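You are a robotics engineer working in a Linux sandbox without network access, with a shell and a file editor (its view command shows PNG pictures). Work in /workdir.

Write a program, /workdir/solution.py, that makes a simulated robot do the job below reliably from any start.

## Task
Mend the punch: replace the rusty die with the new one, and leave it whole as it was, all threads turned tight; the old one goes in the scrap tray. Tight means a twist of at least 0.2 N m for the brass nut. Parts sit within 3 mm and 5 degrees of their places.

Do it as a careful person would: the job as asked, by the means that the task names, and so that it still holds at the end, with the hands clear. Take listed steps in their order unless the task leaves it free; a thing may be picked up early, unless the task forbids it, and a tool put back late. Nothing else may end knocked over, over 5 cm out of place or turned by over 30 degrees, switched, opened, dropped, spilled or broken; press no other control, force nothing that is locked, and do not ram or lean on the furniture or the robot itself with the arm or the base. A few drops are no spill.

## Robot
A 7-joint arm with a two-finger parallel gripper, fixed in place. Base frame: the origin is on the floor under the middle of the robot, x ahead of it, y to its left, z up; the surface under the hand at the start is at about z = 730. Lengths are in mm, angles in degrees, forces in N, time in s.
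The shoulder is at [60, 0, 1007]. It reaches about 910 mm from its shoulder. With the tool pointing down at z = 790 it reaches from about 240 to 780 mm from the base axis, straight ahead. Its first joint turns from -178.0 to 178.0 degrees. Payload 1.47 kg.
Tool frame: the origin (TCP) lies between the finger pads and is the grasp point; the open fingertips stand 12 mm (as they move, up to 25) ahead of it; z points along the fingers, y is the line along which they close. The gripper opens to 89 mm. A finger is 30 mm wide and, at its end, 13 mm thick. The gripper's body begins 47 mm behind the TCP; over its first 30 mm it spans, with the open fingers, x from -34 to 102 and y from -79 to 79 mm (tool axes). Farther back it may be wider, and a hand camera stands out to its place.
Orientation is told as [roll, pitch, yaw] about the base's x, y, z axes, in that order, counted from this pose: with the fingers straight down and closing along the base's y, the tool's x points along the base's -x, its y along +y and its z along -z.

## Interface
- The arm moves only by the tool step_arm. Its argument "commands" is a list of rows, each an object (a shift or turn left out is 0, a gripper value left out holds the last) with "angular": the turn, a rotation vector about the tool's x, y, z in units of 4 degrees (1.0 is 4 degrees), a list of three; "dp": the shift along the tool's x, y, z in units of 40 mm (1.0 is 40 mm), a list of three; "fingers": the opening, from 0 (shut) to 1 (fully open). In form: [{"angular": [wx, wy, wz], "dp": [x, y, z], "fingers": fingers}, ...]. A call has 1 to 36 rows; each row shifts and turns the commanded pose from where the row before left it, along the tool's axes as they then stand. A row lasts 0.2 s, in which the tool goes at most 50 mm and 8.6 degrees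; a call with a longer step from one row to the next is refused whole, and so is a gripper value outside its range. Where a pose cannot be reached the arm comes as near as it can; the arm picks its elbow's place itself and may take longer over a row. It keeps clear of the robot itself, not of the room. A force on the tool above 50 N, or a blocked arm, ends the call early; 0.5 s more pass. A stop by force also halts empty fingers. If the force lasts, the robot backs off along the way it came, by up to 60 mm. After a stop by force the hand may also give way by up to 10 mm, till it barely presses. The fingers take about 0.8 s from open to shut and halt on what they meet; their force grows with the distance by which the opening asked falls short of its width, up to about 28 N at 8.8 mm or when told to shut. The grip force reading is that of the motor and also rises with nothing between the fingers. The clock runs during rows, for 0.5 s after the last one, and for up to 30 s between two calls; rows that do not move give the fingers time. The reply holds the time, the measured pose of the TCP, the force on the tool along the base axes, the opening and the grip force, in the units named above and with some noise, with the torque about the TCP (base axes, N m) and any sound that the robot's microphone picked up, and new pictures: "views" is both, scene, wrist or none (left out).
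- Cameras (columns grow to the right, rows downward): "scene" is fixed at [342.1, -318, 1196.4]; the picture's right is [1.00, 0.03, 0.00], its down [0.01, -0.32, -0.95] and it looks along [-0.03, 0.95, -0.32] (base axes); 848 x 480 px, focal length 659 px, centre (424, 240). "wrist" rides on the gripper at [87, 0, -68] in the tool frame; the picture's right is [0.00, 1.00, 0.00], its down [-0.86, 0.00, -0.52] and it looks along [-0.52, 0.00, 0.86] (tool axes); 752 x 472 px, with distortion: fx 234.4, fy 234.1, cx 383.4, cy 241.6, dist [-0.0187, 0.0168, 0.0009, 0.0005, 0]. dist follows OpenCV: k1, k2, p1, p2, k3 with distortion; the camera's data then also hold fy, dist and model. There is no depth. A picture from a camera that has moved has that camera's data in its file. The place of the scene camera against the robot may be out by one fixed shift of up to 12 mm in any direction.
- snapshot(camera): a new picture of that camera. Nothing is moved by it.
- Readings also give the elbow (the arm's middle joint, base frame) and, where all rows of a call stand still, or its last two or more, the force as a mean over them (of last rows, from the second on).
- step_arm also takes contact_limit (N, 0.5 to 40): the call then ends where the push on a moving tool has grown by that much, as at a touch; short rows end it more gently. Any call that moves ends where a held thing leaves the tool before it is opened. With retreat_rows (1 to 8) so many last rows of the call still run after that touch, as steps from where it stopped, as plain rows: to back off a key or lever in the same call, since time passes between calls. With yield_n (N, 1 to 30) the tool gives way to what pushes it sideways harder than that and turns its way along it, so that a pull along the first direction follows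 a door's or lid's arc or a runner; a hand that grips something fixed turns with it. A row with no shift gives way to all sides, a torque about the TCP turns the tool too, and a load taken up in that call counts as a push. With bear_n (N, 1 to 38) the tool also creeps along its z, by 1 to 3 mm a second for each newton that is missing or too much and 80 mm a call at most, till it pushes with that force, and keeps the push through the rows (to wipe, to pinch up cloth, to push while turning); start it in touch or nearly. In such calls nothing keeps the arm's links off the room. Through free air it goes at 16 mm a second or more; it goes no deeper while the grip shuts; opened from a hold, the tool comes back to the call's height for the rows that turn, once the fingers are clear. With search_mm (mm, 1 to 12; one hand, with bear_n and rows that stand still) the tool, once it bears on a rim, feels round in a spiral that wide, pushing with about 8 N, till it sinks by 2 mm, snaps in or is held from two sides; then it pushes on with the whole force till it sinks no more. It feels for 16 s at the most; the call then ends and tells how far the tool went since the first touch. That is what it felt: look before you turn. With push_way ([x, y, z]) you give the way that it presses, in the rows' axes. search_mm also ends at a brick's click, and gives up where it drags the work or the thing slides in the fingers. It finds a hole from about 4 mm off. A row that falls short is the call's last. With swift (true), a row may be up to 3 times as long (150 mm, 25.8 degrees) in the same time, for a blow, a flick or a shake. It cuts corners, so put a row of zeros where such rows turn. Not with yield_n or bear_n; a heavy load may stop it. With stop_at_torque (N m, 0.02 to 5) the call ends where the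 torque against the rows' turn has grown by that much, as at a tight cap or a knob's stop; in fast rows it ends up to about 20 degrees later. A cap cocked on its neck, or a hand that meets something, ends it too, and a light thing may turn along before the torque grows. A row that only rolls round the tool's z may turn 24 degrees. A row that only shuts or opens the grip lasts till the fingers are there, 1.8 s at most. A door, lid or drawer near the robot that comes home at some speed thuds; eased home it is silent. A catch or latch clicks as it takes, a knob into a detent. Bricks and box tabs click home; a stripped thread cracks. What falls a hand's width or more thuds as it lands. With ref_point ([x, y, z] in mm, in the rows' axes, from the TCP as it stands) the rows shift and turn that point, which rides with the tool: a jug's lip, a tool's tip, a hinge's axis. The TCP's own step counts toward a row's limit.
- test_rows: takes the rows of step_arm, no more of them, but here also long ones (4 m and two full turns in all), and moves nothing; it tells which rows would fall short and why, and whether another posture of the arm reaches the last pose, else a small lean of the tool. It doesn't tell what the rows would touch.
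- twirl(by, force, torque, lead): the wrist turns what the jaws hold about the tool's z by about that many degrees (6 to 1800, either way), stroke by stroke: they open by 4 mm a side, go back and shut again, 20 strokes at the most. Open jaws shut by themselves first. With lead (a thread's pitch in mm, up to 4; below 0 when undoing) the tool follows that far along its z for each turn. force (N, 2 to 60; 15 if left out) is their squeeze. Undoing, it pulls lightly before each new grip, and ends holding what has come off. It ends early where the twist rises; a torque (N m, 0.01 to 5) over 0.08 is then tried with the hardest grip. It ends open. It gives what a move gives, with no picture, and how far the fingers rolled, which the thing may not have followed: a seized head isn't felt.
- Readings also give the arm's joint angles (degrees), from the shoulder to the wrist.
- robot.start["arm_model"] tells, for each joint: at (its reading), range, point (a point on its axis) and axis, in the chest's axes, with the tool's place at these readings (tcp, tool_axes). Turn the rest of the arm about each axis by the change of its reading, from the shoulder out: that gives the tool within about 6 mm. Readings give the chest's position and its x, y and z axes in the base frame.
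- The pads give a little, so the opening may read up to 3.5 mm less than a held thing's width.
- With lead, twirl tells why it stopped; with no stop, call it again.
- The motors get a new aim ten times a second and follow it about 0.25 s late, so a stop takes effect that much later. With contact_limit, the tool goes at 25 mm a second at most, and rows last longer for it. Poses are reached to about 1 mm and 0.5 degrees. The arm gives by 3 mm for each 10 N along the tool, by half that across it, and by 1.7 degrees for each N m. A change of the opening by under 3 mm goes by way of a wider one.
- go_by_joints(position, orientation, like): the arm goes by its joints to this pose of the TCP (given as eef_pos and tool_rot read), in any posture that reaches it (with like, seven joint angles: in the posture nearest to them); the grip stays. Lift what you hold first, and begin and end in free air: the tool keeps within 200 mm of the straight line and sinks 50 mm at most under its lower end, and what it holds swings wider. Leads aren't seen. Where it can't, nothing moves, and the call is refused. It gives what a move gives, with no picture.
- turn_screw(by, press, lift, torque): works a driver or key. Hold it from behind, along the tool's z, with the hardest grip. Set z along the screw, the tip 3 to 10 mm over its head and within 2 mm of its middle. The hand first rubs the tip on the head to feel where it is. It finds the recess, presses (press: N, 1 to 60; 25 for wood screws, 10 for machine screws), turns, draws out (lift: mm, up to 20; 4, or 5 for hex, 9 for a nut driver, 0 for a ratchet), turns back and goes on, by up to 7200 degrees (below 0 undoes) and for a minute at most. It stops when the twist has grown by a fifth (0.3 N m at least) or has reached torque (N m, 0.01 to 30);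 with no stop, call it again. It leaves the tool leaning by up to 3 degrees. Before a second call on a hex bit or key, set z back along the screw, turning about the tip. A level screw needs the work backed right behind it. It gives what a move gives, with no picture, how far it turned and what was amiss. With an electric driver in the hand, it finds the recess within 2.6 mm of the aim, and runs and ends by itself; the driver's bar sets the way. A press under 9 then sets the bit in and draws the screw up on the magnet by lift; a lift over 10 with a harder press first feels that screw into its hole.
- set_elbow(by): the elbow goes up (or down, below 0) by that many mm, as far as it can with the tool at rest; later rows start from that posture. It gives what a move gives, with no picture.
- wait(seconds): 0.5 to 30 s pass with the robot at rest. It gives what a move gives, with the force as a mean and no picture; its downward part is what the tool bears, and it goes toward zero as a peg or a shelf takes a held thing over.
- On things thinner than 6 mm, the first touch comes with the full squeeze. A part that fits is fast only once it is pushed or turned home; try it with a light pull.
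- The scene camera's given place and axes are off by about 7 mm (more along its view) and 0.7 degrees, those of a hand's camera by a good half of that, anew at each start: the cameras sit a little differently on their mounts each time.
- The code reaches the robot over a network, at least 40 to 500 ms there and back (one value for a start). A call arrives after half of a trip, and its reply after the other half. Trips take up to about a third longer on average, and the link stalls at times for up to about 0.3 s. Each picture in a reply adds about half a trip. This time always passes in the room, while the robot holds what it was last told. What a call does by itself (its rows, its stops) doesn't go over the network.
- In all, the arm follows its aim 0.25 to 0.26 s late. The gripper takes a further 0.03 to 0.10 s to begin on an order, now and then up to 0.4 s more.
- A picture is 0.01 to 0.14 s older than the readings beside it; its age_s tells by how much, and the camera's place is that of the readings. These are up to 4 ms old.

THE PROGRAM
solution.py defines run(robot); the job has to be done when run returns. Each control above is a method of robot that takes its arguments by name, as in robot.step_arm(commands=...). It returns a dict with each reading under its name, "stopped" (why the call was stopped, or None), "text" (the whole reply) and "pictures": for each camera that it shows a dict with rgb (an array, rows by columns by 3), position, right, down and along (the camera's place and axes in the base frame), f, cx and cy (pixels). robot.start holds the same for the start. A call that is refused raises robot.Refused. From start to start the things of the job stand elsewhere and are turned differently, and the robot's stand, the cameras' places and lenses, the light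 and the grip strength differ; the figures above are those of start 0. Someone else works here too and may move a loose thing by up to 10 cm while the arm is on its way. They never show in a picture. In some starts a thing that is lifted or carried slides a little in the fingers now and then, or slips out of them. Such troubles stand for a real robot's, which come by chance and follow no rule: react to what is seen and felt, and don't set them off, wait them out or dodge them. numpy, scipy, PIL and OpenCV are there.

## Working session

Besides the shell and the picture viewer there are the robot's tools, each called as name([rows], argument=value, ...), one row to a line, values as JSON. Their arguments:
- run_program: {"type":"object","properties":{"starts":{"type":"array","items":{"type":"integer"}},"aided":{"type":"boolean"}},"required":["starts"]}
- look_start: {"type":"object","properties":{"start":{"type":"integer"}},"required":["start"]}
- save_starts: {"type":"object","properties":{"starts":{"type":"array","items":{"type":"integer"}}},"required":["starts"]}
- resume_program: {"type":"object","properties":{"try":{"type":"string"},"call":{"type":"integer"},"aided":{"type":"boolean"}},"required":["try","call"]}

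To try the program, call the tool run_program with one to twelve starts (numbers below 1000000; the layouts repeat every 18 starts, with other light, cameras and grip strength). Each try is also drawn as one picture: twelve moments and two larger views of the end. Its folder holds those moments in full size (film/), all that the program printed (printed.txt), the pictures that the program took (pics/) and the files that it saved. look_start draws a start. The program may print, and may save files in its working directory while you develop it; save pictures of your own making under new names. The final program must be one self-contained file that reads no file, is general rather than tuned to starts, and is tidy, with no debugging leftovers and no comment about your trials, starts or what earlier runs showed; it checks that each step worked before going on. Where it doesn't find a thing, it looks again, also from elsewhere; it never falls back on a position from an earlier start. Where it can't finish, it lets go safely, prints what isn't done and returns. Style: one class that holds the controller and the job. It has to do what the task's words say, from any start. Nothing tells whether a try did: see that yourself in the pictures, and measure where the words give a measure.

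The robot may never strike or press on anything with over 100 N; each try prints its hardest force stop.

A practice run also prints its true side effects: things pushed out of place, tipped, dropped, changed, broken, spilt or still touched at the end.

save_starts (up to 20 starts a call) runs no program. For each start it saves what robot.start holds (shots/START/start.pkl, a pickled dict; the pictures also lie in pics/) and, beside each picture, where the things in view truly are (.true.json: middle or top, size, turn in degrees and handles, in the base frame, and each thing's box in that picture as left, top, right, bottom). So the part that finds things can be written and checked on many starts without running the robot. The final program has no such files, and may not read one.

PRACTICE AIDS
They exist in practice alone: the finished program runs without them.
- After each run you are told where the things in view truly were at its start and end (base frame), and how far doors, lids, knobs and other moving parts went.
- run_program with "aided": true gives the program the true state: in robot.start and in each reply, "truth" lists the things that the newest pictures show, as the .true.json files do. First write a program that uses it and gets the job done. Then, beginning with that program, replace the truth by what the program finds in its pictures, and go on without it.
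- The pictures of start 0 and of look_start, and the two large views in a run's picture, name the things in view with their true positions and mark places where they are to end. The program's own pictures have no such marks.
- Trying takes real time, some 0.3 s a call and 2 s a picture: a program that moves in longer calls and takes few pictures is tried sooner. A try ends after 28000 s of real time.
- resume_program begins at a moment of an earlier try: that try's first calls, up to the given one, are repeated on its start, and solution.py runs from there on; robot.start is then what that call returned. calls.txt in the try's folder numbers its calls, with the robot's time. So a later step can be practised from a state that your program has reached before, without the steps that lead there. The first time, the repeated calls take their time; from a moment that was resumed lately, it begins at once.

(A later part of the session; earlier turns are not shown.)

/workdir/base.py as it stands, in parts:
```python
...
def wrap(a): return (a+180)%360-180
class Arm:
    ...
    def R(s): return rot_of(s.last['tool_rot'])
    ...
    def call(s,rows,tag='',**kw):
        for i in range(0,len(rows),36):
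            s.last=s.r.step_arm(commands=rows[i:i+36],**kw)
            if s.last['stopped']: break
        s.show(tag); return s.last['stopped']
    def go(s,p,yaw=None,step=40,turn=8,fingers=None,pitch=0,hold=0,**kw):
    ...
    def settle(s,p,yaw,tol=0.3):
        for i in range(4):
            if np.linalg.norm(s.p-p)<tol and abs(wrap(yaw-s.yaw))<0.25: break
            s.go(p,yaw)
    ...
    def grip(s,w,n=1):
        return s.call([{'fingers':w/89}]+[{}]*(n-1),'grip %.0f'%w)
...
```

run_program(starts=[9,3], aided=true)

```text
start 9: the program ran to its end; ended at 118 s after 116 calls; force stops 0; side effects: punch head is still touched; punch nut is still touched; picture: runs/016_start9/film.png
truly, at the start (base frame, mm): die middle [528.0, 102.0, 739.0], turned -151.0 degrees; stripper pad middle [420.0, 290.0, 777.0], turned -90.0 degrees; punch head middle [420.0, 290.0, 795.0], turned -90.0 degrees; brass nut middle [420.0, 340.0, 803.0], turned -90.0 degrees; brass nut middle [420.0, 240.0, 803.0], turned -90.0 degrees; rusty die middle [420.0, 290.0, 761.0], turned -90.0 degrees; scrap tray top [558.0, 238.0, 734.0], turned -174.0 degrees; scrap tray middle [558.0, 238.0, 745.0], turned -174.0 degrees; leaflet middle [775.0, 332.0, 863.0], turned -86.0 degrees
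truly, at the end (base frame, mm): die middle [528.0, 102.0, 739.0], turned -151.0 degrees; stripper pad middle [419.0, 290.0, 777.0], turned -90.0 degrees; punch head middle [419.0, 290.0, 795.0], turned -90.0 degrees; brass nut middle [420.0, 340.0, 803.0], turned -90.0 degrees; brass nut middle [420.0, 240.0, 803.0], turned -85.0 degrees; rusty die middle [420.0, 289.0, 761.0], turned -90.0 degrees; scrap tray top [558.0, 238.0, 734.0], turned -174.0 degrees; scrap tray middle [558.0, 238.0, 745.0], turned -174.0 degrees; leaflet middle [775.0, 332.0, 863.0], turned -86.0 degrees
row 1 steps farther than a row can; nothing moved
[np.float64(796.9), np.float64(798.1), np.float64(799.1), np.float64(800.2)]
15 2 4 -49:[ -6   4 -16][1 0]0.19 -47:[ -3   3 -10][1 0]-0.10 -46:[ -3   4 -13][1 0]-0.19(0) -44:[ -1   3 -12][2 0]-0.34 -42:[  1   3 -12][2 0]-0.34 -40:[  3   2 -14][2 0]-0.42(1) -38:[  6   2 -13][2 0]-0.39 -36:[  8   3 -15][1 0]-0.35 -34:[  8   1 -16][1 0]-0.33(3) -32:[ 10   4 -12][1 0]-0.20 -29:[ 11   3 -13][0 0]-0.20 -27:[  8   0 -18][0 0]-0.25(3) -25:[  9   3 -15][0 0]-0.18 -24:[  8   4 -16][-1  0]-0.21 -22:[  6   6 -15][-1  0]-0.29(3) -19:[  5   5 -17][0 0]-0.30 -17:[  6   3 -16][0 0]-0.22 -15:[  6   4 -14][0 0]-0.19(3) nut 3.0
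[np.float64(796.0), np.float64(797.5), np.float64(798.1), np.float64(799.6)]
30 2 4 -46:[-16  -3 -31][0 0]0.28 -45:[-12  -3 -28][1 0]-0.12 -43:[-11  -5 -29][1 0]-0.21(3) -41:[ -8  -5 -28][2 0]-0.33 -39:[ -6  -6 -29][2 0]-0.36 -37:[ -2  -6 -29][2 0]-0.42(3) -35:[  3  -6 -27][3 0]-0.47 -33:[  8  -5 -26][3 0]-0.57 -31:[ 11  -6 -28][3 0]-0.50(3) -29:[ 19  -5 -24][3 0]-0.44 -27:[ 19  -5 -28][3 0]-0.67 -24:[ 24  -6 -26][ 2 -1]-0.35(3) -22:[ 26  -6 -28][ 1 -1]-0.34 -20:[ 26  -6 -29][ 0 -1]-0.33 -18:[ 26  -4 -29][-1 -1]-0.29(3) -16:[ 24  -7 -33][-1 -1]-0.43 -14:[ 22  -8 -36][-1 -1]-0.38 -12:[ 23  -8 -28][-1 -1]-0.48(3) nut 3.0
[np.float64(795.4), np.float64(797.6), np.float64(798.3), np.float64(800.5)]
30 3 6 -46:[-13  -1 -26][0 0]0.27 -45:[-15   0 -30][0 0]-0.21 -43:[-11  -2 -29][1 0]-0.27(3) -41:[ -9  -2 -29][1 0]-0.44 -40:[ -6  -1 -25][2 0]-0.51 -37:[ -3  -1 -28][2 0]-0.52(3) -35:[  1  -4 -26][2 0]-0.65 -33:[  5  -4 -27][ 3 -1]-0.66 -31:[ 12  -2 -25][ 3 -1]-0.65(3) -29:[ 16  -4 -27][ 3 -1]-0.61 -27:[ 18  -4 -27][ 3 -1]-0.49 -25:[ 21  -6 -29][ 3 -1]-0.51(3) -22:[ 27  -5 -27][ 2 -1]-0.35 -20:[ 25  -9 -32][ 1 -2]-0.57 -18:[ 26  -8 -31][ 1 -2]-0.44(3) -16:[ 28 -11 -32][ 0 -2]-0.49 -14:[ 26 -16 -35][ 0 -2]-0.58 -12:[ 27 -16 -33][ 0 -2]-0.65(3) nut 3.0

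start 3: the program ran to its end; ended at 105 s after 116 calls; force stops 0; side effects: punch head is still touched; punch nut is still touched; picture: runs/016_start3/film.png
truly, at the start (base frame, mm): die middle [529.0, 530.0, 739.0], turned -103.0 degrees; stripper pad middle [339.0, 537.0, 777.0], turned -45.0 degrees; punch head middle [339.0, 537.0, 795.0], turned -45.0 degrees; brass nut middle [304.0, 573.0, 803.0], turned -45.0 degrees; brass nut middle [375.0, 502.0, 803.0], turned -45.0 degrees; rusty die middle [339.0, 537.0, 761.0], turned -45.0 degrees; scrap tray top [240.0, 792.0, 734.0], turned -45.0 degrees
truly, at the end (base frame, mm): die middle [529.0, 530.0, 739.0], turned -103.0 degrees; stripper pad middle [339.0, 537.0, 777.0], turned -45.0 degrees; punch head middle [339.0, 537.0, 795.0], turned -45.0 degrees; brass nut middle [304.0, 573.0, 803.0], turned -45.0 degrees; brass nut middle [375.0, 502.0, 803.0], turned -43.0 degrees; rusty die middle [339.0, 537.0, 761.0], turned -45.0 degrees; scrap tray top [240.0, 792.0, 734.0], turned -45.0 degrees; scrap tray middle [240.0, 792.0, 745.0], turned -45.0 degrees; leaflet middle [496.0, 851.0, 863.0], turned -58.0 degrees
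row 1 steps farther than a row can; nothing moved
[np.float64(797.2), np.float64(798.4), np.float64(799.3), np.float64(800.5)]
15 2 4 -48:[ -9  -4 -15][0 0]0.10 -47:[ -8  -3 -14][1 0]-0.02 -45:[ -6  -3 -14][1 0]-0.23(0) -43:[ -2  -1 -13][1 0]-0.27 -41:[ -1  -4 -14][2 0]-0.39 -39:[  2  -2 -12][2 0]-0.36(1) -37:[  5   0 -11][2 0]-0.39 -35:[  7   2 -12][2 0]-0.32 -33:[  9   1 -13][2 0]-0.22(1) -31:[ 10   4 -13][1 0]-0.28 -29:[ 10   4 -15][1 0]-0.29 -27:[ 11   5 -15][0 0]-0.26(1) -25:[ 10   4 -15][0 0]-0.22 -23:[  9   6 -15][-1  0]-0.23 -21:[  7   5 -15][-1  0]-0.23(1) -19:[  6   5 -16][-1  0]-0.18 -17:[  5   6 -16][0 0]-0.35 -16:[  4   6 -16][0 0]-0.45(1) nut 1.0
[np.float64(795.7), np.float64(797.0), np.float64(797.8), np.float64(799.0)]
30 2 4 -47:[-15  -4 -27][0 0]0.20 -46:[-16  -5 -28][0 0]-0.11 -44:[-12  -4 -28][1 0]-0.21(1) -42:[-10  -4 -28][1 0]-0.40 -40:[ -8  -5 -28][2 0]-0.41 -38:[ -4  -4 -27][2 0]-0.39(1) -36:[  0  -3 -27][3 0]-0.46 -34:[  4  -4 -27][3 0]-0.52 -32:[  9  -5 -28][3 0]-0.52(1) -30:[ 13   0 -25][4 0]-0.58 -28:[ 17   0 -28][4 0]-0.48 -25:[ 21   2 -26][3 0]-0.40(1) -23:[ 23   4 -27][3 0]-0.29 -21:[-1  1 -1][2 0]-0.04 -19:[ 2  0 -6][2 0]-0.13(1) -17:[  1  -3 -12][3 0]-0.13 -15:[  5  -4 -17][3 0]-0.28 -13:[  7  -5 -21][3 0]-0.49(1) nut 1.0
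[np.float64(796.1), np.float64(797.9), np.float64(799.2), np.float64(801.0)]
30 3 6 -48:[-16  -7 -27][1 0]0.20 -47:[-14  -8 -28][1 0]-0.09 -45:[-11  -8 -27][1 0]-0.27(1) -43:[-10  -8 -26][2 0]-0.38 -41:[ -5  -6 -28][2 0]-0.47 -39:[ -2  -5 -28][2 0]-0.51(1) -37:[  3  -3 -27][3 0]-0.55 -35:[  6  -3 -27][3 0]-0.61 -33:[ 11   1 -26][3 0]-0.65(2) -31:[ 15   3 -26][3 0]-0.61 -29:[ 17   3 -28][3 0]-0.55 -27:[ 20   3 -29][2 0]-0.50(2) -24:[ 21   6 -27][2 0]-0.37 -22:[0 1 0][1 0]-0.04 -20:[ 0 -1 -7][1 1]-0.13(2) -18:[ 1 -1 -9][2 1]-0.14 -17:[  2  -1 -15][2 0]-0.20 -15:[  2  -4 -21][2 1]-0.28(2) nut 2.0
```

```bash
cd /workdir; ls; cat base.py; echo ------; cat main.py; echo -----; cat vw.py; cat pl.py; ls runs
```

```text
base.py
main.py
pics
pl.py
runs
shots
solution.py
start0
v
vw.py
import numpy as np, cv2, pickle
from scipy.spatial.transform import Rotation as Rot
R0=np.diag([-1.,1,-1]); Z=np.array([0,0,1.])
def rot_of(rpy): return Rot.from_euler('xyz',rpy,degrees=True).as_matrix()@R0
def wrap(a): return (a+180)%360-180
class Arm:
    def __init__(s,robot):
        s.r=robot; s.last=robot.start; s.shots=[]
    @property
    def p(s): return np.array(s.last['eef_pos'],float)
    @property
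    def R(s): return rot_of(s.last['tool_rot'])
    @property
    def yaw(s): return s.last['tool_rot'][2]
    def call(s,rows,tag='',**kw):
        for i in range(0,len(rows),36):
            s.last=s.r.step_arm(commands=rows[i:i+36],**kw)
            if s.last['stopped']: break
        s.show(tag); return s.last['stopped']
    def go(s,p,yaw=None,step=40,turn=8,fingers=None,pitch=0,hold=0,**kw):
        p=np.array(p,float); yaw=s.yaw if yaw is None else yaw
        d=wrap(yaw-s.yaw); q7=s.last['joint angles'][6]
        da=wrap(np.degrees(np.arctan2(p[1],p[0]-60)-np.arctan2(s.p[1],s.p[0]-60)))
        if abs(d)>10: d=min((d-360,d,d+360),key=lambda x:abs(q7-x+da))
        tilt=np.array(s.last['tool_rot'][:2]); dt=np.array([0,pitch])-tilt
        n=int(max(1,np.ceil(np.linalg.norm(p-s.p)/step),np.ceil(np.hypot(d,np.linalg.norm(dt))/turn)))
        Rs=[rot_of([*(tilt+dt*i/n),s.yaw+d*i/n]) for i in range(n+1)]
        rows=[{'dp':(Rs[i].T@(p-s.p)/n/40).tolist(),'angular':(Rot.from_matrix(Rs[i].T@Rs[i+1]).as_rotvec(degrees=True)/4).tolist()} for i in range(n)]
        if fingers is not None: rows[0]['fingers']=fingers
        return s.call(rows+[{}]*hold,'go %s'%np.round(p,1),**kw)
    def settle(s,p,yaw,tol=0.3):
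        for i in range(4):
            if np.linalg.norm(s.p-p)<tol and abs(wrap(yaw-s.yaw))<0.25: break
            s.go(p,yaw)
    def roll(s,deg,rate=22,rise=0,**kw):
        n=int(np.ceil(abs(deg)/rate))
        return s.call([{'angular':[0,0,-deg/n/4],'dp':[0,0,-rise/n/40]}]*n,'roll %.0f'%deg,**kw)
    def show(s,tag=''):
        l=s.last
        print(tag,'|',l['clock'],l['eef_pos'],l['tool_rot'],'F',l.get('mean force',l['force']),'T',l['torque'],'w',l['gripper_width'],l['finger_force'],'q',l['joint angles'][0],l['joint angles'][6],('STOP '+l['stopped'][:70]) if l['stopped'] else '')
        extra=[x for x in l['text'].split('\n') if x.split(':')[0] not in ('clock','eef_pos','tool_rot','force','torque','gripper_width','finger_force','joint angles','elbow','chest position','chest axes','mean force',"joints allow a turn about the tool's z of") and not x.startswith('stopped')]
        if extra: print('      ',extra)
    def grip(s,w,n=1):
        return s.call([{'fingers':w/89}]+[{}]*(n-1),'grip %.0f'%w)
    def snap(s,tag='',cam='wrist'):
        r=s.r.snapshot(camera=cam); pic=r['pictures'][cam]
        s.shots.append({'tag':tag,'cam':cam,'pic':pic,'truth':r.get('truth'),'eef_pos':s.last['eef_pos'],'tool_rot':s.last['tool_rot'],'w':s.last['gripper_width']})
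        print('snap',len(s.shots)-1,tag,[(t['name'][:8],t['centre'],t['yaw'],t['tilt']) for t in r.get('truth') or [] if 'centre' in t and t['name'] not in ('leaflet','scrap tray')])
        return pic
    def dump(s): pickle.dump(s.shots,open('shots.pkl','wb'))
------
def run(robot):
    a=Arm(robot); a.show=lambda t='':None
    T={t['name']:t for t in robot.start['truth']}
    h=T['punch head']; Y=h['yaw']; c=np.array([*h['centre'][:2],0.]); u=np.array([np.cos(np.radians(Y)),np.sin(np.radians(Y)),0]); v=np.cross(Z,u)
    P=lambda x,y,z: c+u*x+v*y+Z*z
    N=P(50,0,0)
    def nut(x=50):
        t=[t for t in robot.snapshot(camera='wrist')['truth'] if t['name']=='brass nut']
        return wrap(min(t,key=lambda t:np.linalg.norm(np.array(t['centre'])-P(x,0,803)))['yaw']-Y)
    def reset(yaw,z=823):
        a.grip(35); a.go(P(50,0,z),Y+yaw); a.go(P(50,0,z))
    a.go(P(50,0,900),Y,fingers=37/89); a.go(P(50,0,835),Y); a.go(P(50,0,822),Y,step=5,contact_limit=5)
    reset(-100,822); a.grip(0,2)
    try: a.call([{'angular':[0,0,-16]}]*3,swift=True); print('swift',a.yaw-Y,nut())
    except Exception as e: print(e)
    for press,roll,pitch in ((15,2,4),(30,2,4),(30,3,6)):
        n=nut()
        if n>25: break
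        reset(-49+n,824)
        a.call([{'angular':[-roll/4,-pitch/4,0]}],ref_point=[0,0,18]); 
        low=[(np.round(a.R@np.array([x,y,25])+a.p-N,1)) for x in (15,-15) for y in (-17,17)]
        print([l[2] for l in low])
        a.grip(0,2)
        hold=lambda: a.p+a.R@np.array([0,0,18.])
        h0=hold(); out=[]
        for i in range(22):
            e=h0-hold(); e[2]=np.clip((a.last['force'][2]-press)*0.35,-4,4); e[:2]*=0.9
            d=0 if i<5 else 2
            a.call([{'angular':(a.R.T@Z*d/4).tolist(),'dp':(a.R.T@e/40).tolist()}],ref_point=[0,0,18])
            if i>=4: out.append('%.0f:%s%s%.2f'%(wrap(a.yaw-Y),np.round(a.R.T@a.last['force']).astype(int),np.round(a.R.T@(hold()-h0))[:2].astype(int),a.last['torque'][2])+('(%d)'%nut() if i%3==0 else ''))
        print(press,roll,pitch,' '.join(out),'nut',nut())
        a.call([{'dp':[0,0,-press/2.2/40]}])
-----
import sys,pickle,cv2,numpy as np
def load(run): return pickle.load(open(f'runs/{run}/shots.pkl','rb'))
if __name__=='__main__':
    S=load(sys.argv[1]); idx=[int(x) for x in sys.argv[2].split(',')]; sc=float(sys.argv[3]) if len(sys.argv)>3 else 1
    box=[int(x) for x in sys.argv[4].split(',')] if len(sys.argv)>4 else None
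    cols=int(sys.argv[5]) if len(sys.argv)>5 else 2
    ims=[]
    for i in idx:
        im=S[i]['pic']['rgb'][:,:,::-1]
        if box: im=im[box[1]:box[3],box[0]:box[2]]
        im=cv2.resize(np.ascontiguousarray(im),None,fx=sc,fy=sc,interpolation=cv2.INTER_CUBIC)
        cv2.putText(im,f"{i} {S[i]['tag']}",(5,20),0,0.6,(0,0,255),2); ims.append(im)
    H=max(i.shape[0] for i in ims);W=max(i.shape[1] for i in ims)
    ims=[cv2.copyMakeBorder(i,0,H-i.shape[0],0,W-i.shape[1],0) for i in ims]
    cols=min(cols,len(ims))
    while len(ims)%cols: ims.append(np.zeros_like(ims[0]))
    cv2.imwrite('v/o.png',np.vstack([np.hstack(ims[r:r+cols]) for r in range(0,len(ims),cols)]))
import sys,re,os
run=sys.argv[1] if sys.argv[1]!='-' else sorted(os.listdir('runs'))[-1]
L=open(f'runs/{run}/printed.txt').read().split('\n')
pat=sys.argv[4] if len(sys.argv)>4 else '.'
for i,l in list(enumerate(L))[int(sys.argv[2]):int(sys.argv[3])]:
    if not re.search(pat,l) or 'stops so far' in l: continue
    if l.startswith('snap'):
        l=l.split('[(')[0]+' '.join(m for m in re.findall(r"\('[^)]*\)",l) if re.search(os.environ.get('TH','brass'),m))
    l=re.sub(r"\.0(?=[,\]])",'',l).replace(', ',',').replace('stopped in ','').replace(': the force on the tool changed by as much as was asked','')
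    print(i,l[:190])
002_start0
003_start0
004_start0
005_start0
006_start0
007_start0
008_start1
008_start10
008_start16
008_start2
008_start3
008_start4
008_start5
008_start9
009_start3
010_start10
010_start3
011_start1
011_start4
012_start1
012_start16
013_start3
013_start9
014_start9
015_start3
015_start9
016_start3
016_start9
```

View /workdir/start0/pics/000_scene.png

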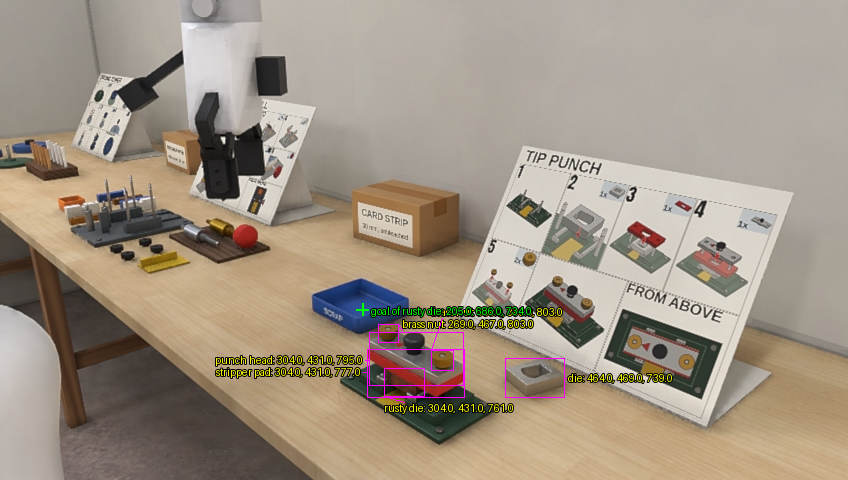

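View /workdir/start0/pics/000_wrist.png

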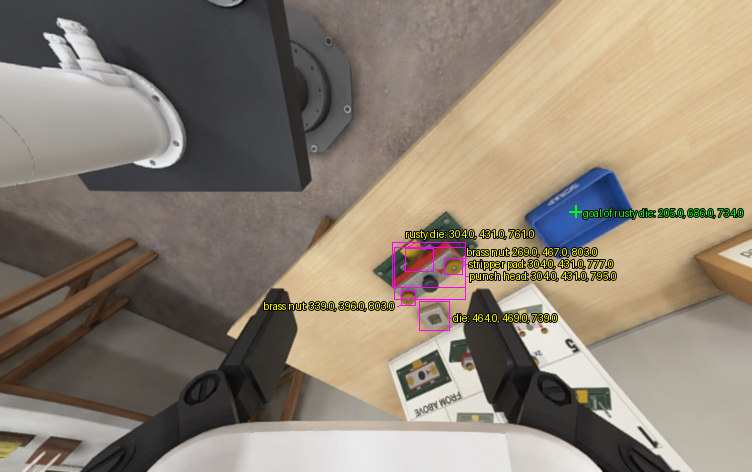

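```bash
cd /workdir; for r in 013_start9 014_start9 015_start9; do echo == $r; wc runs/$r/printed.txt; cut -c1-900 runs/$r/printed.txt | head -40; done
```

```text
== 013_start9
  13  306 1106 runs/013_start9/printed.txt
plain peak 0.249 5 13 18 19 26 24 22 20 21 13 18 15 14 F [1. 1. 3.] 26.8 [-0.9 -0.   0.4]
plain peak 0.253 10 14 12 19 25 27 22 25 17 20 18 15 16 F [1. 2. 0.] 26.9 [0.4 0.3 0.2]
pull4 peak 0.280 5 9 17 17 25 33 25 23 24 23 21 18 17 F [1. 2. 4.] 26.8 [ 1.4 -0.1  0.5]
pull8 peak 0.280 4 8 21 19 30 30 22 19 21 22 20 17 13 F [ 3.  3. 12.] 26.9 [ 0.2 -0.4  1.7]
y10 peak 0.294 0 5 5 17 13 35 24 28 29 24 26 24 23 F [ -3. -19.  -6.] 26.7 [-0.9 -0.7 -0.6]
y-10 peak 0.247 5 10 16 23 28 21 24 21 19 24 17 17 13 F [ 2. 12.  3.] 26.9 [-0.5  0.4  0.9]
roll5 peak 0.251 2 4 13 17 20 18 28 24 23 18 16 14 13 F [4. 2. 4.] 27.6 [-0.6 -1.6  2.1]
    [ 0. -1. -1.] 26.2 [13.5  0.3  0.1]
dx14 peak 0.226 6 13 18 18 18 24 22 20 20 14 20 22 18 6 3 5 6 5 10 14 18 18 15 22 17 5 F [-12.   1.  -6.] 22.8 [20.7 -0.2 -0.9]
    [-1. -2. -0.] 25.9 [17.8 -0.  -0.6]
dx17 peak 0.106 12 16 2 -1 0 0 3 -4 -2 1 2 0 2 -1 0 1 2 0 -1 1 2 0 2 -4 0 -1 F [-2.  2.  0.] 0.2 [28.1 -4.5 -1.1]
    [-15.   5.  -1.] 0.0 [28.1 -1.3 -0.1]
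dx19 peak 0.069 0 0 2 1 1 3 5 3 0 2 2 -1 4 6 6 8 -3 4 2 -1 4 -3 1 -1 0 1 F [-5.  2. -1.] 0.0 [27.6 -7.  -0.6]
== 014_start9
  35  228 1248 runs/014_start9/printed.txt
up 0.0 
   F[1 3 7]@[ 0.4 -0.1  0.2] T-0.02
   F[ 4  5 13]@[ 0.4 -0.1  0.2] T-0.01
   F[ 3  7 16]@[ 0.3  0.2 -0.9] T-0.02
   F[ 5  9 20]@[ 0.2  0.1 -1. ] T-0.01
   F[ 5 12 25]@[ 0.2  0.1 -1.3] T0.01
   F[ 2  6 14]@[ -0.4   0.  -10.9] T0.04
   F[ 0 -1 -1]@[  0.8   0.8 -18.8] T-0.01
   F[0 0 0]@[  1.5   0.4 -20.7] T0.02
x 25.9 
   F[5 2 0]@[2.6 0.1 0.4] T-0.07
   F[8 3 0]@[2.5 0.  0.4] T-0.05
   F[12  2  0]@[2.4 0.  0.4] T-0.04
   F[15  4  0]@[ 1.2 -0.2  0.1] T-0.01
   F[15  2  0]@[-1.5 -0.1  0.2] T-0.01
   F[11  3  0]@[-6.6 -0.1  0. ] T-0.05
   F[14  3  0]@[-6.7 -0.1  0. ] T-0.05
   F[10  2  0]@[-12.6  -0.1  -0.7] T-0.03
y 26.5 
   F[-1 -5 -5]@[-2.8  0.1  0.8] T-0.02
   F[ -1 -13  -9]@[-2.7  0.2  0.8] T-0.08
   F[ -1 -21 -13]@[-2.8  0.3  0.8] T-0.12
   F[ -1 -24 -14]@[-2.8  0.3  0.7] T-0.10
   F[  0 -32 -15]@[-2.8  0.5  0.6] T-0.24
   F[ -2 -36 -17]@[-2.3  0.6  0.7] T-0.18
   F[ -2 -41 -20]@[-2.4  0.7  0.2] T-0.02
turn+pull 26.6 
   F[ 3  6 13]@[ 0.1 -0.1 -1. ] T0.20
   F[ 2  5 11]@[-0.4  0.1 -1.2] T0.21
   F[ 2  3 11]@[-0.7  0.2 -1.1] T0.13
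   F[ 1  2 11]@[-1.4  0.  -0.7] T0.11
   F[-1 -2 14]@[-0.8  0.2 -0.8] T-0.03
   F[-1 -3 12]@[ 0.2  0.2 -0.8] T0.20
   F[-1 -2 12]@[ 0.7  0.3 -0.8] T0.21
   F[ 0 -2 13]@[ 0.5  0.2 -0.7] T0.13
== 015_start9
  7 172 616 runs/015_start9/printed.txt
yaw19 peak 0.276 6 10 15 22 27 25 30 21 19 22 22 15 16 F [1. 1. 3.] 26.8 nut 0.0
yaw-41 peak 0.281 4 12 14 25 25 32 24 23 14 18 14 16 12 F [ 2.  2. -0.] 26.6 nut 0.0
yaw-71 peak 0.298 7 10 12 13 21 30 31 26 28 19 20 18 13 F [ 1.  1. -1.] 26.8 nut 0.0
lean25 peak 0.246 3 12 16 21 24 23 25 17 16 18 18 12 19 F [0. 0. 0.] 26.8 nut 0.0
lean45 peak 0.261 4 5 15 25 24 28 20 21 25 16 17 13 15 F [2. 0. 1.] 26.9 nut 0.0
lean60 peak 0.247 2 8 17 19 26 23 23 24 22 20 19 16 14 F [ 1. -2.  2.] 27.0 nut 0.0
undo45 peak 0.213 -3 -17 -17 -23 -20 -18 -21 -22 -18 -15 -17 -11 -14 -5 -15 -10 -4 4 0 0 F [ 2. -5.  1.] 26.6 nut 0.0
```

```bash
cd /workdir; for r in 016_start9 016_start3; do echo == $r; cat runs/$r/printed.txt | head -40; done; python -c "import mujoco" ; pip list 2>/dev/null | head -40
```

```text
== 016_start9
row 1 steps farther than a row can; nothing moved
[np.float64(796.9), np.float64(798.1), np.float64(799.1), np.float64(800.2)]
15 2 4 -49:[ -6   4 -16][1 0]0.19 -47:[ -3   3 -10][1 0]-0.10 -46:[ -3   4 -13][1 0]-0.19(0) -44:[ -1   3 -12][2 0]-0.34 -42:[  1   3 -12][2 0]-0.34 -40:[  3   2 -14][2 0]-0.42(1) -38:[  6   2 -13][2 0]-0.39 -36:[  8   3 -15][1 0]-0.35 -34:[  8   1 -16][1 0]-0.33(3) -32:[ 10   4 -12][1 0]-0.20 -29:[ 11   3 -13][0 0]-0.20 -27:[  8   0 -18][0 0]-0.25(3) -25:[  9   3 -15][0 0]-0.18 -24:[  8   4 -16][-1  0]-0.21 -22:[  6   6 -15][-1  0]-0.29(3) -19:[  5   5 -17][0 0]-0.30 -17:[  6   3 -16][0 0]-0.22 -15:[  6   4 -14][0 0]-0.19(3) nut 3.0
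[np.float64(796.0), np.float64(797.5), np.float64(798.1), np.float64(799.6)]
30 2 4 -46:[-16  -3 -31][0 0]0.28 -45:[-12  -3 -28][1 0]-0.12 -43:[-11  -5 -29][1 0]-0.21(3) -41:[ -8  -5 -28][2 0]-0.33 -39:[ -6  -6 -29][2 0]-0.36 -37:[ -2  -6 -29][2 0]-0.42(3) -35:[  3  -6 -27][3 0]-0.47 -33:[  8  -5 -26][3 0]-0.57 -31:[ 11  -6 -28][3 0]-0.50(3) -29:[ 19  -5 -24][3 0]-0.44 -27:[ 19  -5 -28][3 0]-0.67 -24:[ 24  -6 -26][ 2 -1]-0.35(3) -22:[ 26  -6 -28][ 1 -1]-0.34 -20:[ 26  -6 -29][ 0 -1]-0.33 -18:[ 26  -4 -29][-1 -1]-0.29(3) -16:[ 24  -7 -33][-1 -1]-0.43 -14:[ 22  -8 -36][-1 -1]-0.38 -12:[ 23  -8 -28][-1 -1]-0.48(3) nut 3.0
[np.float64(795.4), np.float64(797.6), np.float64(798.3), np.float64(800.5)]
30 3 6 -46:[-13  -1 -26][0 0]0.27 -45:[-15   0 -30][0 0]-0.21 -43:[-11  -2 -29][1 0]-0.27(3) -41:[ -9  -2 -29][1 0]-0.44 -40:[ -6  -1 -25][2 0]-0.51 -37:[ -3  -1 -28][2 0]-0.52(3) -35:[  1  -4 -26][2 0]-0.65 -33:[  5  -4 -27][ 3 -1]-0.66 -31:[ 12  -2 -25][ 3 -1]-0.65(3) -29:[ 16  -4 -27][ 3 -1]-0.61 -27:[ 18  -4 -27][ 3 -1]-0.49 -25:[ 21  -6 -29][ 3 -1]-0.51(3) -22:[ 27  -5 -27][ 2 -1]-0.35 -20:[ 25  -9 -32][ 1 -2]-0.57 -18:[ 26  -8 -31][ 1 -2]-0.44(3) -16:[ 28 -11 -32][ 0 -2]-0.49 -14:[ 26 -16 -35][ 0 -2]-0.58 -12:[ 27 -16 -33][ 0 -2]-0.65(3) nut 3.0
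== 016_start3
row 1 steps farther than a row can; nothing moved
[np.float64(797.2), np.float64(798.4), np.float64(799.3), np.float64(800.5)]
15 2 4 -48:[ -9  -4 -15][0 0]0.10 -47:[ -8  -3 -14][1 0]-0.02 -45:[ -6  -3 -14][1 0]-0.23(0) -43:[ -2  -1 -13][1 0]-0.27 -41:[ -1  -4 -14][2 0]-0.39 -39:[  2  -2 -12][2 0]-0.36(1) -37:[  5   0 -11][2 0]-0.39 -35:[  7   2 -12][2 0]-0.32 -33:[  9   1 -13][2 0]-0.22(1) -31:[ 10   4 -13][1 0]-0.28 -29:[ 10   4 -15][1 0]-0.29 -27:[ 11   5 -15][0 0]-0.26(1) -25:[ 10   4 -15][0 0]-0.22 -23:[  9   6 -15][-1  0]-0.23 -21:[  7   5 -15][-1  0]-0.23(1) -19:[  6   5 -16][-1  0]-0.18 -17:[  5   6 -16][0 0]-0.35 -16:[  4   6 -16][0 0]-0.45(1) nut 1.0
[np.float64(795.7), np.float64(797.0), np.float64(797.8), np.float64(799.0)]
30 2 4 -47:[-15  -4 -27][0 0]0.20 -46:[-16  -5 -28][0 0]-0.11 -44:[-12  -4 -28][1 0]-0.21(1) -42:[-10  -4 -28][1 0]-0.40 -40:[ -8  -5 -28][2 0]-0.41 -38:[ -4  -4 -27][2 0]-0.39(1) -36:[  0  -3 -27][3 0]-0.46 -34:[  4  -4 -27][3 0]-0.52 -32:[  9  -5 -28][3 0]-0.52(1) -30:[ 13   0 -25][4 0]-0.58 -28:[ 17   0 -28][4 0]-0.48 -25:[ 21   2 -26][3 0]-0.40(1) -23:[ 23   4 -27][3 0]-0.29 -21:[-1  1 -1][2 0]-0.04 -19:[ 2  0 -6][2 0]-0.13(1) -17:[  1  -3 -12][3 0]-0.13 -15:[  5  -4 -17][3 0]-0.28 -13:[  7  -5 -21][3 0]-0.49(1) nut 1.0
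[np.float64(796.1), np.float64(797.9), np.float64(799.2), np.float64(801.0)]
30 3 6 -48:[-16  -7 -27][1 0]0.20 -47:[-14  -8 -28][1 0]-0.09 -45:[-11  -8 -27][1 0]-0.27(1) -43:[-10  -8 -26][2 0]-0.38 -41:[ -5  -6 -28][2 0]-0.47 -39:[ -2  -5 -28][2 0]-0.51(1) -37:[  3  -3 -27][3 0]-0.55 -35:[  6  -3 -27][3 0]-0.61 -33:[ 11   1 -26][3 0]-0.65(2) -31:[ 15   3 -26][3 0]-0.61 -29:[ 17   3 -28][3 0]-0.55 -27:[ 20   3 -29][2 0]-0.50(2) -24:[ 21   6 -27][2 0]-0.37 -22:[0 1 0][1 0]-0.04 -20:[ 0 -1 -7][1 1]-0.13(2) -18:[ 1 -1 -9][2 1]-0.14 -17:[  2  -1 -15][2 0]-0.20 -15:[  2  -4 -21][2 1]-0.28(2) nut 2.0
```

```bash
cd /workdir; cat > main.py <<'EOF'
def run(robot):
    a=Arm(robot); show=a.show; a.show=lambda t='':None
    T={t['name']:t for t in robot.start['truth']}
    h=T['punch head']; Y=h['yaw']; c=np.array([*h['centre'][:2],0.]); u=np.array([np.cos(np.radians(Y)),np.sin(np.radians(Y)),0]); v=np.cross(Z,u)
    P=lambda x,y,z: c+u*x+v*y+Z*z
    def nut(x=50):
        t=[t for t in robot.snapshot(camera='wrist')['truth'] if t['name']=='brass nut']
        return wrap(min(t,key=lambda t:np.linalg.norm(np.array(t['centre'])-P(x,0,803)))['yaw']-Y)
    a.go(P(50,0,900),Y,fingers=17/89)
    for X,w,press in ((50,17,25),(50,17,36),(-50,20,36)):
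        N=P(X,0,0)
        n0=nut(X)
        a.go(P(X,0,850),Y-110,fingers=w/89); a.settle(P(X,0,840),Y-110); a.go(P(X,0,830),step=3,contact_limit=4)
        print('touch',a.p-N,a.last['gripper_width'])
        out=[]
        a.call([{}]*3,bear_n=press)
        for i in range(8):
            a.call([{'angular':[0,0,-1]}]*1,bear_n=press)
            out.append('%.0f:%s%s%.2f'%(wrap(a.yaw-Y),np.round(a.R.T@a.last['force']).astype(int),np.round(a.R.T@(a.p-N))[:2].astype(int),a.last['torque'][2]))
        print(w,press,' '.join(out),'w',a.last['gripper_width'],'nut',n0,nut(X))
        a.call([{'dp':[0,0,-0.5]}]*2)
EOF
cat base.py main.py > solution.py
```

```text
(no output)
```

run_program(starts=[9,3], aided=true)

```text
start 9: the program ran to its end; ended at 62 s after 53 calls; force stops 0; side effects: none; picture: runs/017_start9/film.png
truly, at the start (base frame, mm): die middle [528.0, 102.0, 739.0], turned -151.0 degrees; stripper pad middle [420.0, 290.0, 777.0], turned -90.0 degrees; punch head middle [420.0, 290.0, 795.0], turned -90.0 degrees; brass nut middle [420.0, 340.0, 803.0], turned -90.0 degrees; brass nut middle [420.0, 240.0, 803.0], turned -90.0 degrees; rusty die middle [420.0, 290.0, 761.0], turned -90.0 degrees; scrap tray top [558.0, 238.0, 734.0], turned -174.0 degrees; scrap tray middle [558.0, 238.0, 745.0], turned -174.0 degrees; leaflet middle [775.0, 332.0, 863.0], turned -86.0 degrees
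truly, at the end (base frame, mm): die middle [528.0, 102.0, 739.0], turned -151.0 degrees; stripper pad middle [420.0, 290.0, 777.0], turned -90.0 degrees; punch head middle [420.0, 290.0, 795.0], turned -90.0 degrees; brass nut middle [420.0, 340.0, 803.0], turned -90.0 degrees; brass nut middle [420.0, 240.0, 803.0], turned -90.0 degrees; rusty die middle [420.0, 290.0, 761.0], turned -90.0 degrees; scrap tray top [558.0, 238.0, 734.0], turned -174.0 degrees; scrap tray middle [558.0, 238.0, 745.0], turned -174.0 degrees; leaflet middle [775.0, 332.0, 863.0], turned -86.0 degrees
touch [ 9.000e-01 -1.000e-01  8.362e+02] 16.4
17 25 -106:[ -6   5 -25][ 0 -2]-0.03 -102:[ -7   6 -26][ 0 -2]-0.20 -98:[ -8   4 -24][ 1 -2]-0.21 -94:[-1  1 -2][-2 -1]-0.03 -90:[ -7   1 -13][-2 -2]-0.12 -87:[-11   3 -23][-5  0]-0.25 -83:[-10   1 -24][-1  1]-0.23 -79:[-12   3 -27][0 0]-0.30 w 16.9 nut 0.0 0.0
touch [3.000e-01 1.000e+00 8.362e+02] 16.5
17 36 -106:[-10  10 -37][-2  3]-0.22 -102:[-13   9 -37][-2  6]-0.30 -98:[-13   8 -36][-4  0]-0.29 -95:[ 0 -1 -2][-1  2]-0.01 -91:[ -7   2 -16][0 2]-0.23 -87:[-10   2 -25][0 4]-0.25 -83:[-15   4 -33][-3  5]-0.34 -79:[-20   3 -38][-4  8]-0.44 w 17.3 nut 0.0 0.0
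touch [-1.600e+00  3.000e-01  8.362e+02] 19.7
20 36 -106:[ -8   8 -35][2 1]-0.16 -102:[-10   8 -36][3 2]-0.16 -98:[-12   8 -37][-2  1]-0.24 -94:[-15   8 -38][-4  4]-0.26 -90:[-14   8 -37][-1  4]-0.33 -87:[-18   7 -38][-6  8]-0.39 -82:[-18   4 -36][-2  3]-0.30 -79:[-17   4 -36][-5  6]-0.38 w 20.4 nut 0.0 0.0

start 3: the program ran to its end; ended at 57 s after 55 calls; force stops 0; side effects: punch nut is still touched; picture: runs/017_start3/film.png
truly, at the start (base frame, mm): die middle [529.0, 530.0, 739.0], turned -103.0 degrees; stripper pad middle [339.0, 537.0, 777.0], turned -45.0 degrees; punch head middle [339.0, 537.0, 795.0], turned -45.0 degrees; brass nut middle [304.0, 573.0, 803.0], turned -45.0 degrees; brass nut middle [375.0, 502.0, 803.0], turned -45.0 degrees; rusty die middle [339.0, 537.0, 761.0], turned -45.0 degrees; scrap tray top [240.0, 792.0, 734.0], turned -45.0 degrees
truly, at the end (base frame, mm): die middle [529.0, 530.0, 739.0], turned -103.0 degrees; stripper pad middle [339.0, 537.0, 777.0], turned -45.0 degrees; punch head middle [339.0, 537.0, 795.0], turned -45.0 degrees; brass nut middle [304.0, 573.0, 803.0], turned -45.0 degrees; brass nut middle [375.0, 502.0, 803.0], turned -45.0 degrees; rusty die middle [339.0, 537.0, 761.0], turned -45.0 degrees; scrap tray top [240.0, 792.0, 734.0], turned -45.0 degrees; scrap tray middle [240.0, 792.0, 745.0], turned -45.0 degrees; leaflet middle [496.0, 851.0, 863.0], turned -58.0 degrees
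touch [5.44660941e-01 4.55339059e-01 8.36100000e+02] 16.9
17 25 -106:[ -6   2 -24][10  0]-0.13 -102:[ -7   2 -25][13 -1]-0.12 -98:[ -8   2 -26][ 7 -1]-0.16 -94:[ -7   1 -24][9 0]-0.19 -91:[ -9   1 -25][11  0]-0.25 -86:[ -8  -1 -25][14  3]-0.19 -83:[ -7  -1 -25][13 -2]-0.15 -78:[ -6  -1 -24][16  1]-0.18 w 17.1 nut 0.0 0.0
touch [ 3.44660941e-01 -4.46609407e-02  8.36100000e+02] 16.5
17 36 -106:[-10   4 -32][ 5 -2]-0.19 -102:[-13   4 -34][8 1]-0.20 -98:[-16   4 -36][10 -3]-0.34 -94:[-14   2 -35][12 -3]-0.31 -90:[-15   1 -36][9 1]-0.29 -86:[-13  -1 -35][12 -2]-0.29 -82:[-13  -1 -34][11 -3]-0.28 -78:[-11  -2 -35][18  0]-0.27 w 17.8 nut 0.0 0.0
touch [ 8.55339059e-01 -7.55339059e-01  8.36200000e+02] 19.6
20 36 -106:[-1  0 -4][8 4]0.02 -102:[ -5   2 -11][11 -2]-0.09 -98:[ -9   3 -20][14 -1]-0.12 -95:[-11   2 -27][13 -2]-0.20 -91:[-17   4 -33][10  6]-0.31 -87:[-20   5 -35][ 7 12]-0.41 -83:[-17   3 -35][9 3]-0.25 -78:[-15   2 -33][12  2]-0.12 w 22.1 nut 0.0 0.0
```

```bash
cd /workdir; cat > main.py <<'EOF'
def run(robot):
    a=Arm(robot); show=a.show; a.show=lambda t='':None
    T={t['name']:t for t in robot.start['truth']}
    h=T['punch head']; Y=h['yaw']; c=np.array([*h['centre'][:2],0.]); u=np.array([np.cos(np.radians(Y)),np.sin(np.radians(Y)),0]); v=np.cross(Z,u)
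    P=lambda x,y,z: c+u*x+v*y+Z*z
    def nut(x=50):
        t=[t for t in robot.snapshot(camera='wrist')['truth'] if t['name']=='brass nut']
        return wrap(min(t,key=lambda t:np.linalg.norm(np.array(t['centre'])-P(x,0,803)))['yaw']-Y)
    def axes(sx):
        X=a.R[:,0]*sx; X[2]=0; X/=np.linalg.norm(X); return np.array([X,np.cross(Z,X),Z])
    def step(e,d,ref):
        a.call([{'angular':(a.R.T@Z*d/4).tolist(),'dp':(a.R.T@e/40).tolist()}],ref_point=ref)
    # V groove on nut -50
    N=P(-50,0,0); a.go(P(-50,0,900),Y,fingers=17/89)
    for w,push in ((14,25),(11,36)):
        n0=nut(-50)
        if n0>20: break
        yaw=Y-35
        X=-np.array([np.cos(np.radians(yaw)),np.sin(np.radians(yaw)),0])   # tool x, outward
        a.go(N+X*34+Z*850,yaw,fingers=w/89); a.go(N+X*32+Z*824,yaw); a.go(N+X*32+Z*824,yaw)
        out=[]
        for i in range(24):
            A=axes(1); F=A@a.last['force']; q=A@(a.p-N)
            e=np.array([np.clip((F[0]-push)*0.3,-6,6),F[1]*0.2 if F[0]>5 else -q[1],(824-q[2])*0.9])
            step(A.T@e,0 if i<6 else 4,[-24,0,18])
            A=axes(1); F=A@a.last['force']; q=A@(a.p-N); tz=a.last['torque'][2]+np.cross(a.p-N,a.last['force'])[2]/1000
            if i>=3: out.append('%.0f:%s%s%.2f w%.1f/%.0f'%(wrap(a.yaw-Y),np.round(F).astype(int),np.round(q-Z*824).astype(int),tz,a.last['gripper_width'],a.last['finger_force'])+('(%d)'%nut(-50) if i%4==3 else ''))
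            if q[0]<17 or a.last['stopped']: break
        print('V',w,push,' '.join(out),'nut',nut(-50))
        A=axes(1); a.call([{'dp':[0.45,0,0],'fingers':0.4}]); a.go(a.p+Z*40)
    # corner drag on nut +50
    N=P(50,0,0); a.go(P(50,0,870),Y,fingers=35/89)
    for press,roll,pitch in ((22,3,4),(30,3,4)):
        n0=nut()
        if n0>20: break
        a.go(P(50,0,840),Y-95); a.go(P(50,0,826)); a.go(P(50,0,825))
        A=axes(1); sx=1 if A[0]@v>0 else -1
        A=axes(sx); om=A[1]*pitch-A[0]*roll
        a.call([{'angular':(a.R.T@om/4).tolist()}],ref_point=[0,0,18]); a.grip(0,2)
        hold=lambda: a.p+a.R@np.array([0,0,18.])
        out=[]
        for i in range(24):
            A=axes(sx); F=A@a.last['force']; q=A@(hold()-N)
            ex=(3-q[0])*0.9 if i<4 or i>7 else (F[0]-0.75*press)*0.3
            e=np.array([ex,F[1]*0.15,np.clip((F[2]-press)*0.35,-5,5)])
            step(A.T@e,0 if i<7 else 4,[0,0,18])
            A=axes(sx); F=A@a.last['force']; q=A@(hold()-N)
            if i>=3: out.append('%.0f:%s%s%.2f w%.1f'%(wrap(a.yaw-Y),np.round(F).astype(int),np.round(q[:2]).astype(int),a.last['torque'][2],a.last['gripper_width'])+('(%d)'%nut() if i%4==3 else ''))
            if a.last['stopped']: break
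        print('S',press,sx,' '.join(out),'nut',nut())
        A=axes(sx); a.call([{'dp':(a.R.T@(np.array(a.last['force'])/2.5)/40).tolist()},{'fingers':35/89}]); a.go(P(50,0,840))
EOF
cat base.py main.py > solution.py
```

```text
(no output)
```

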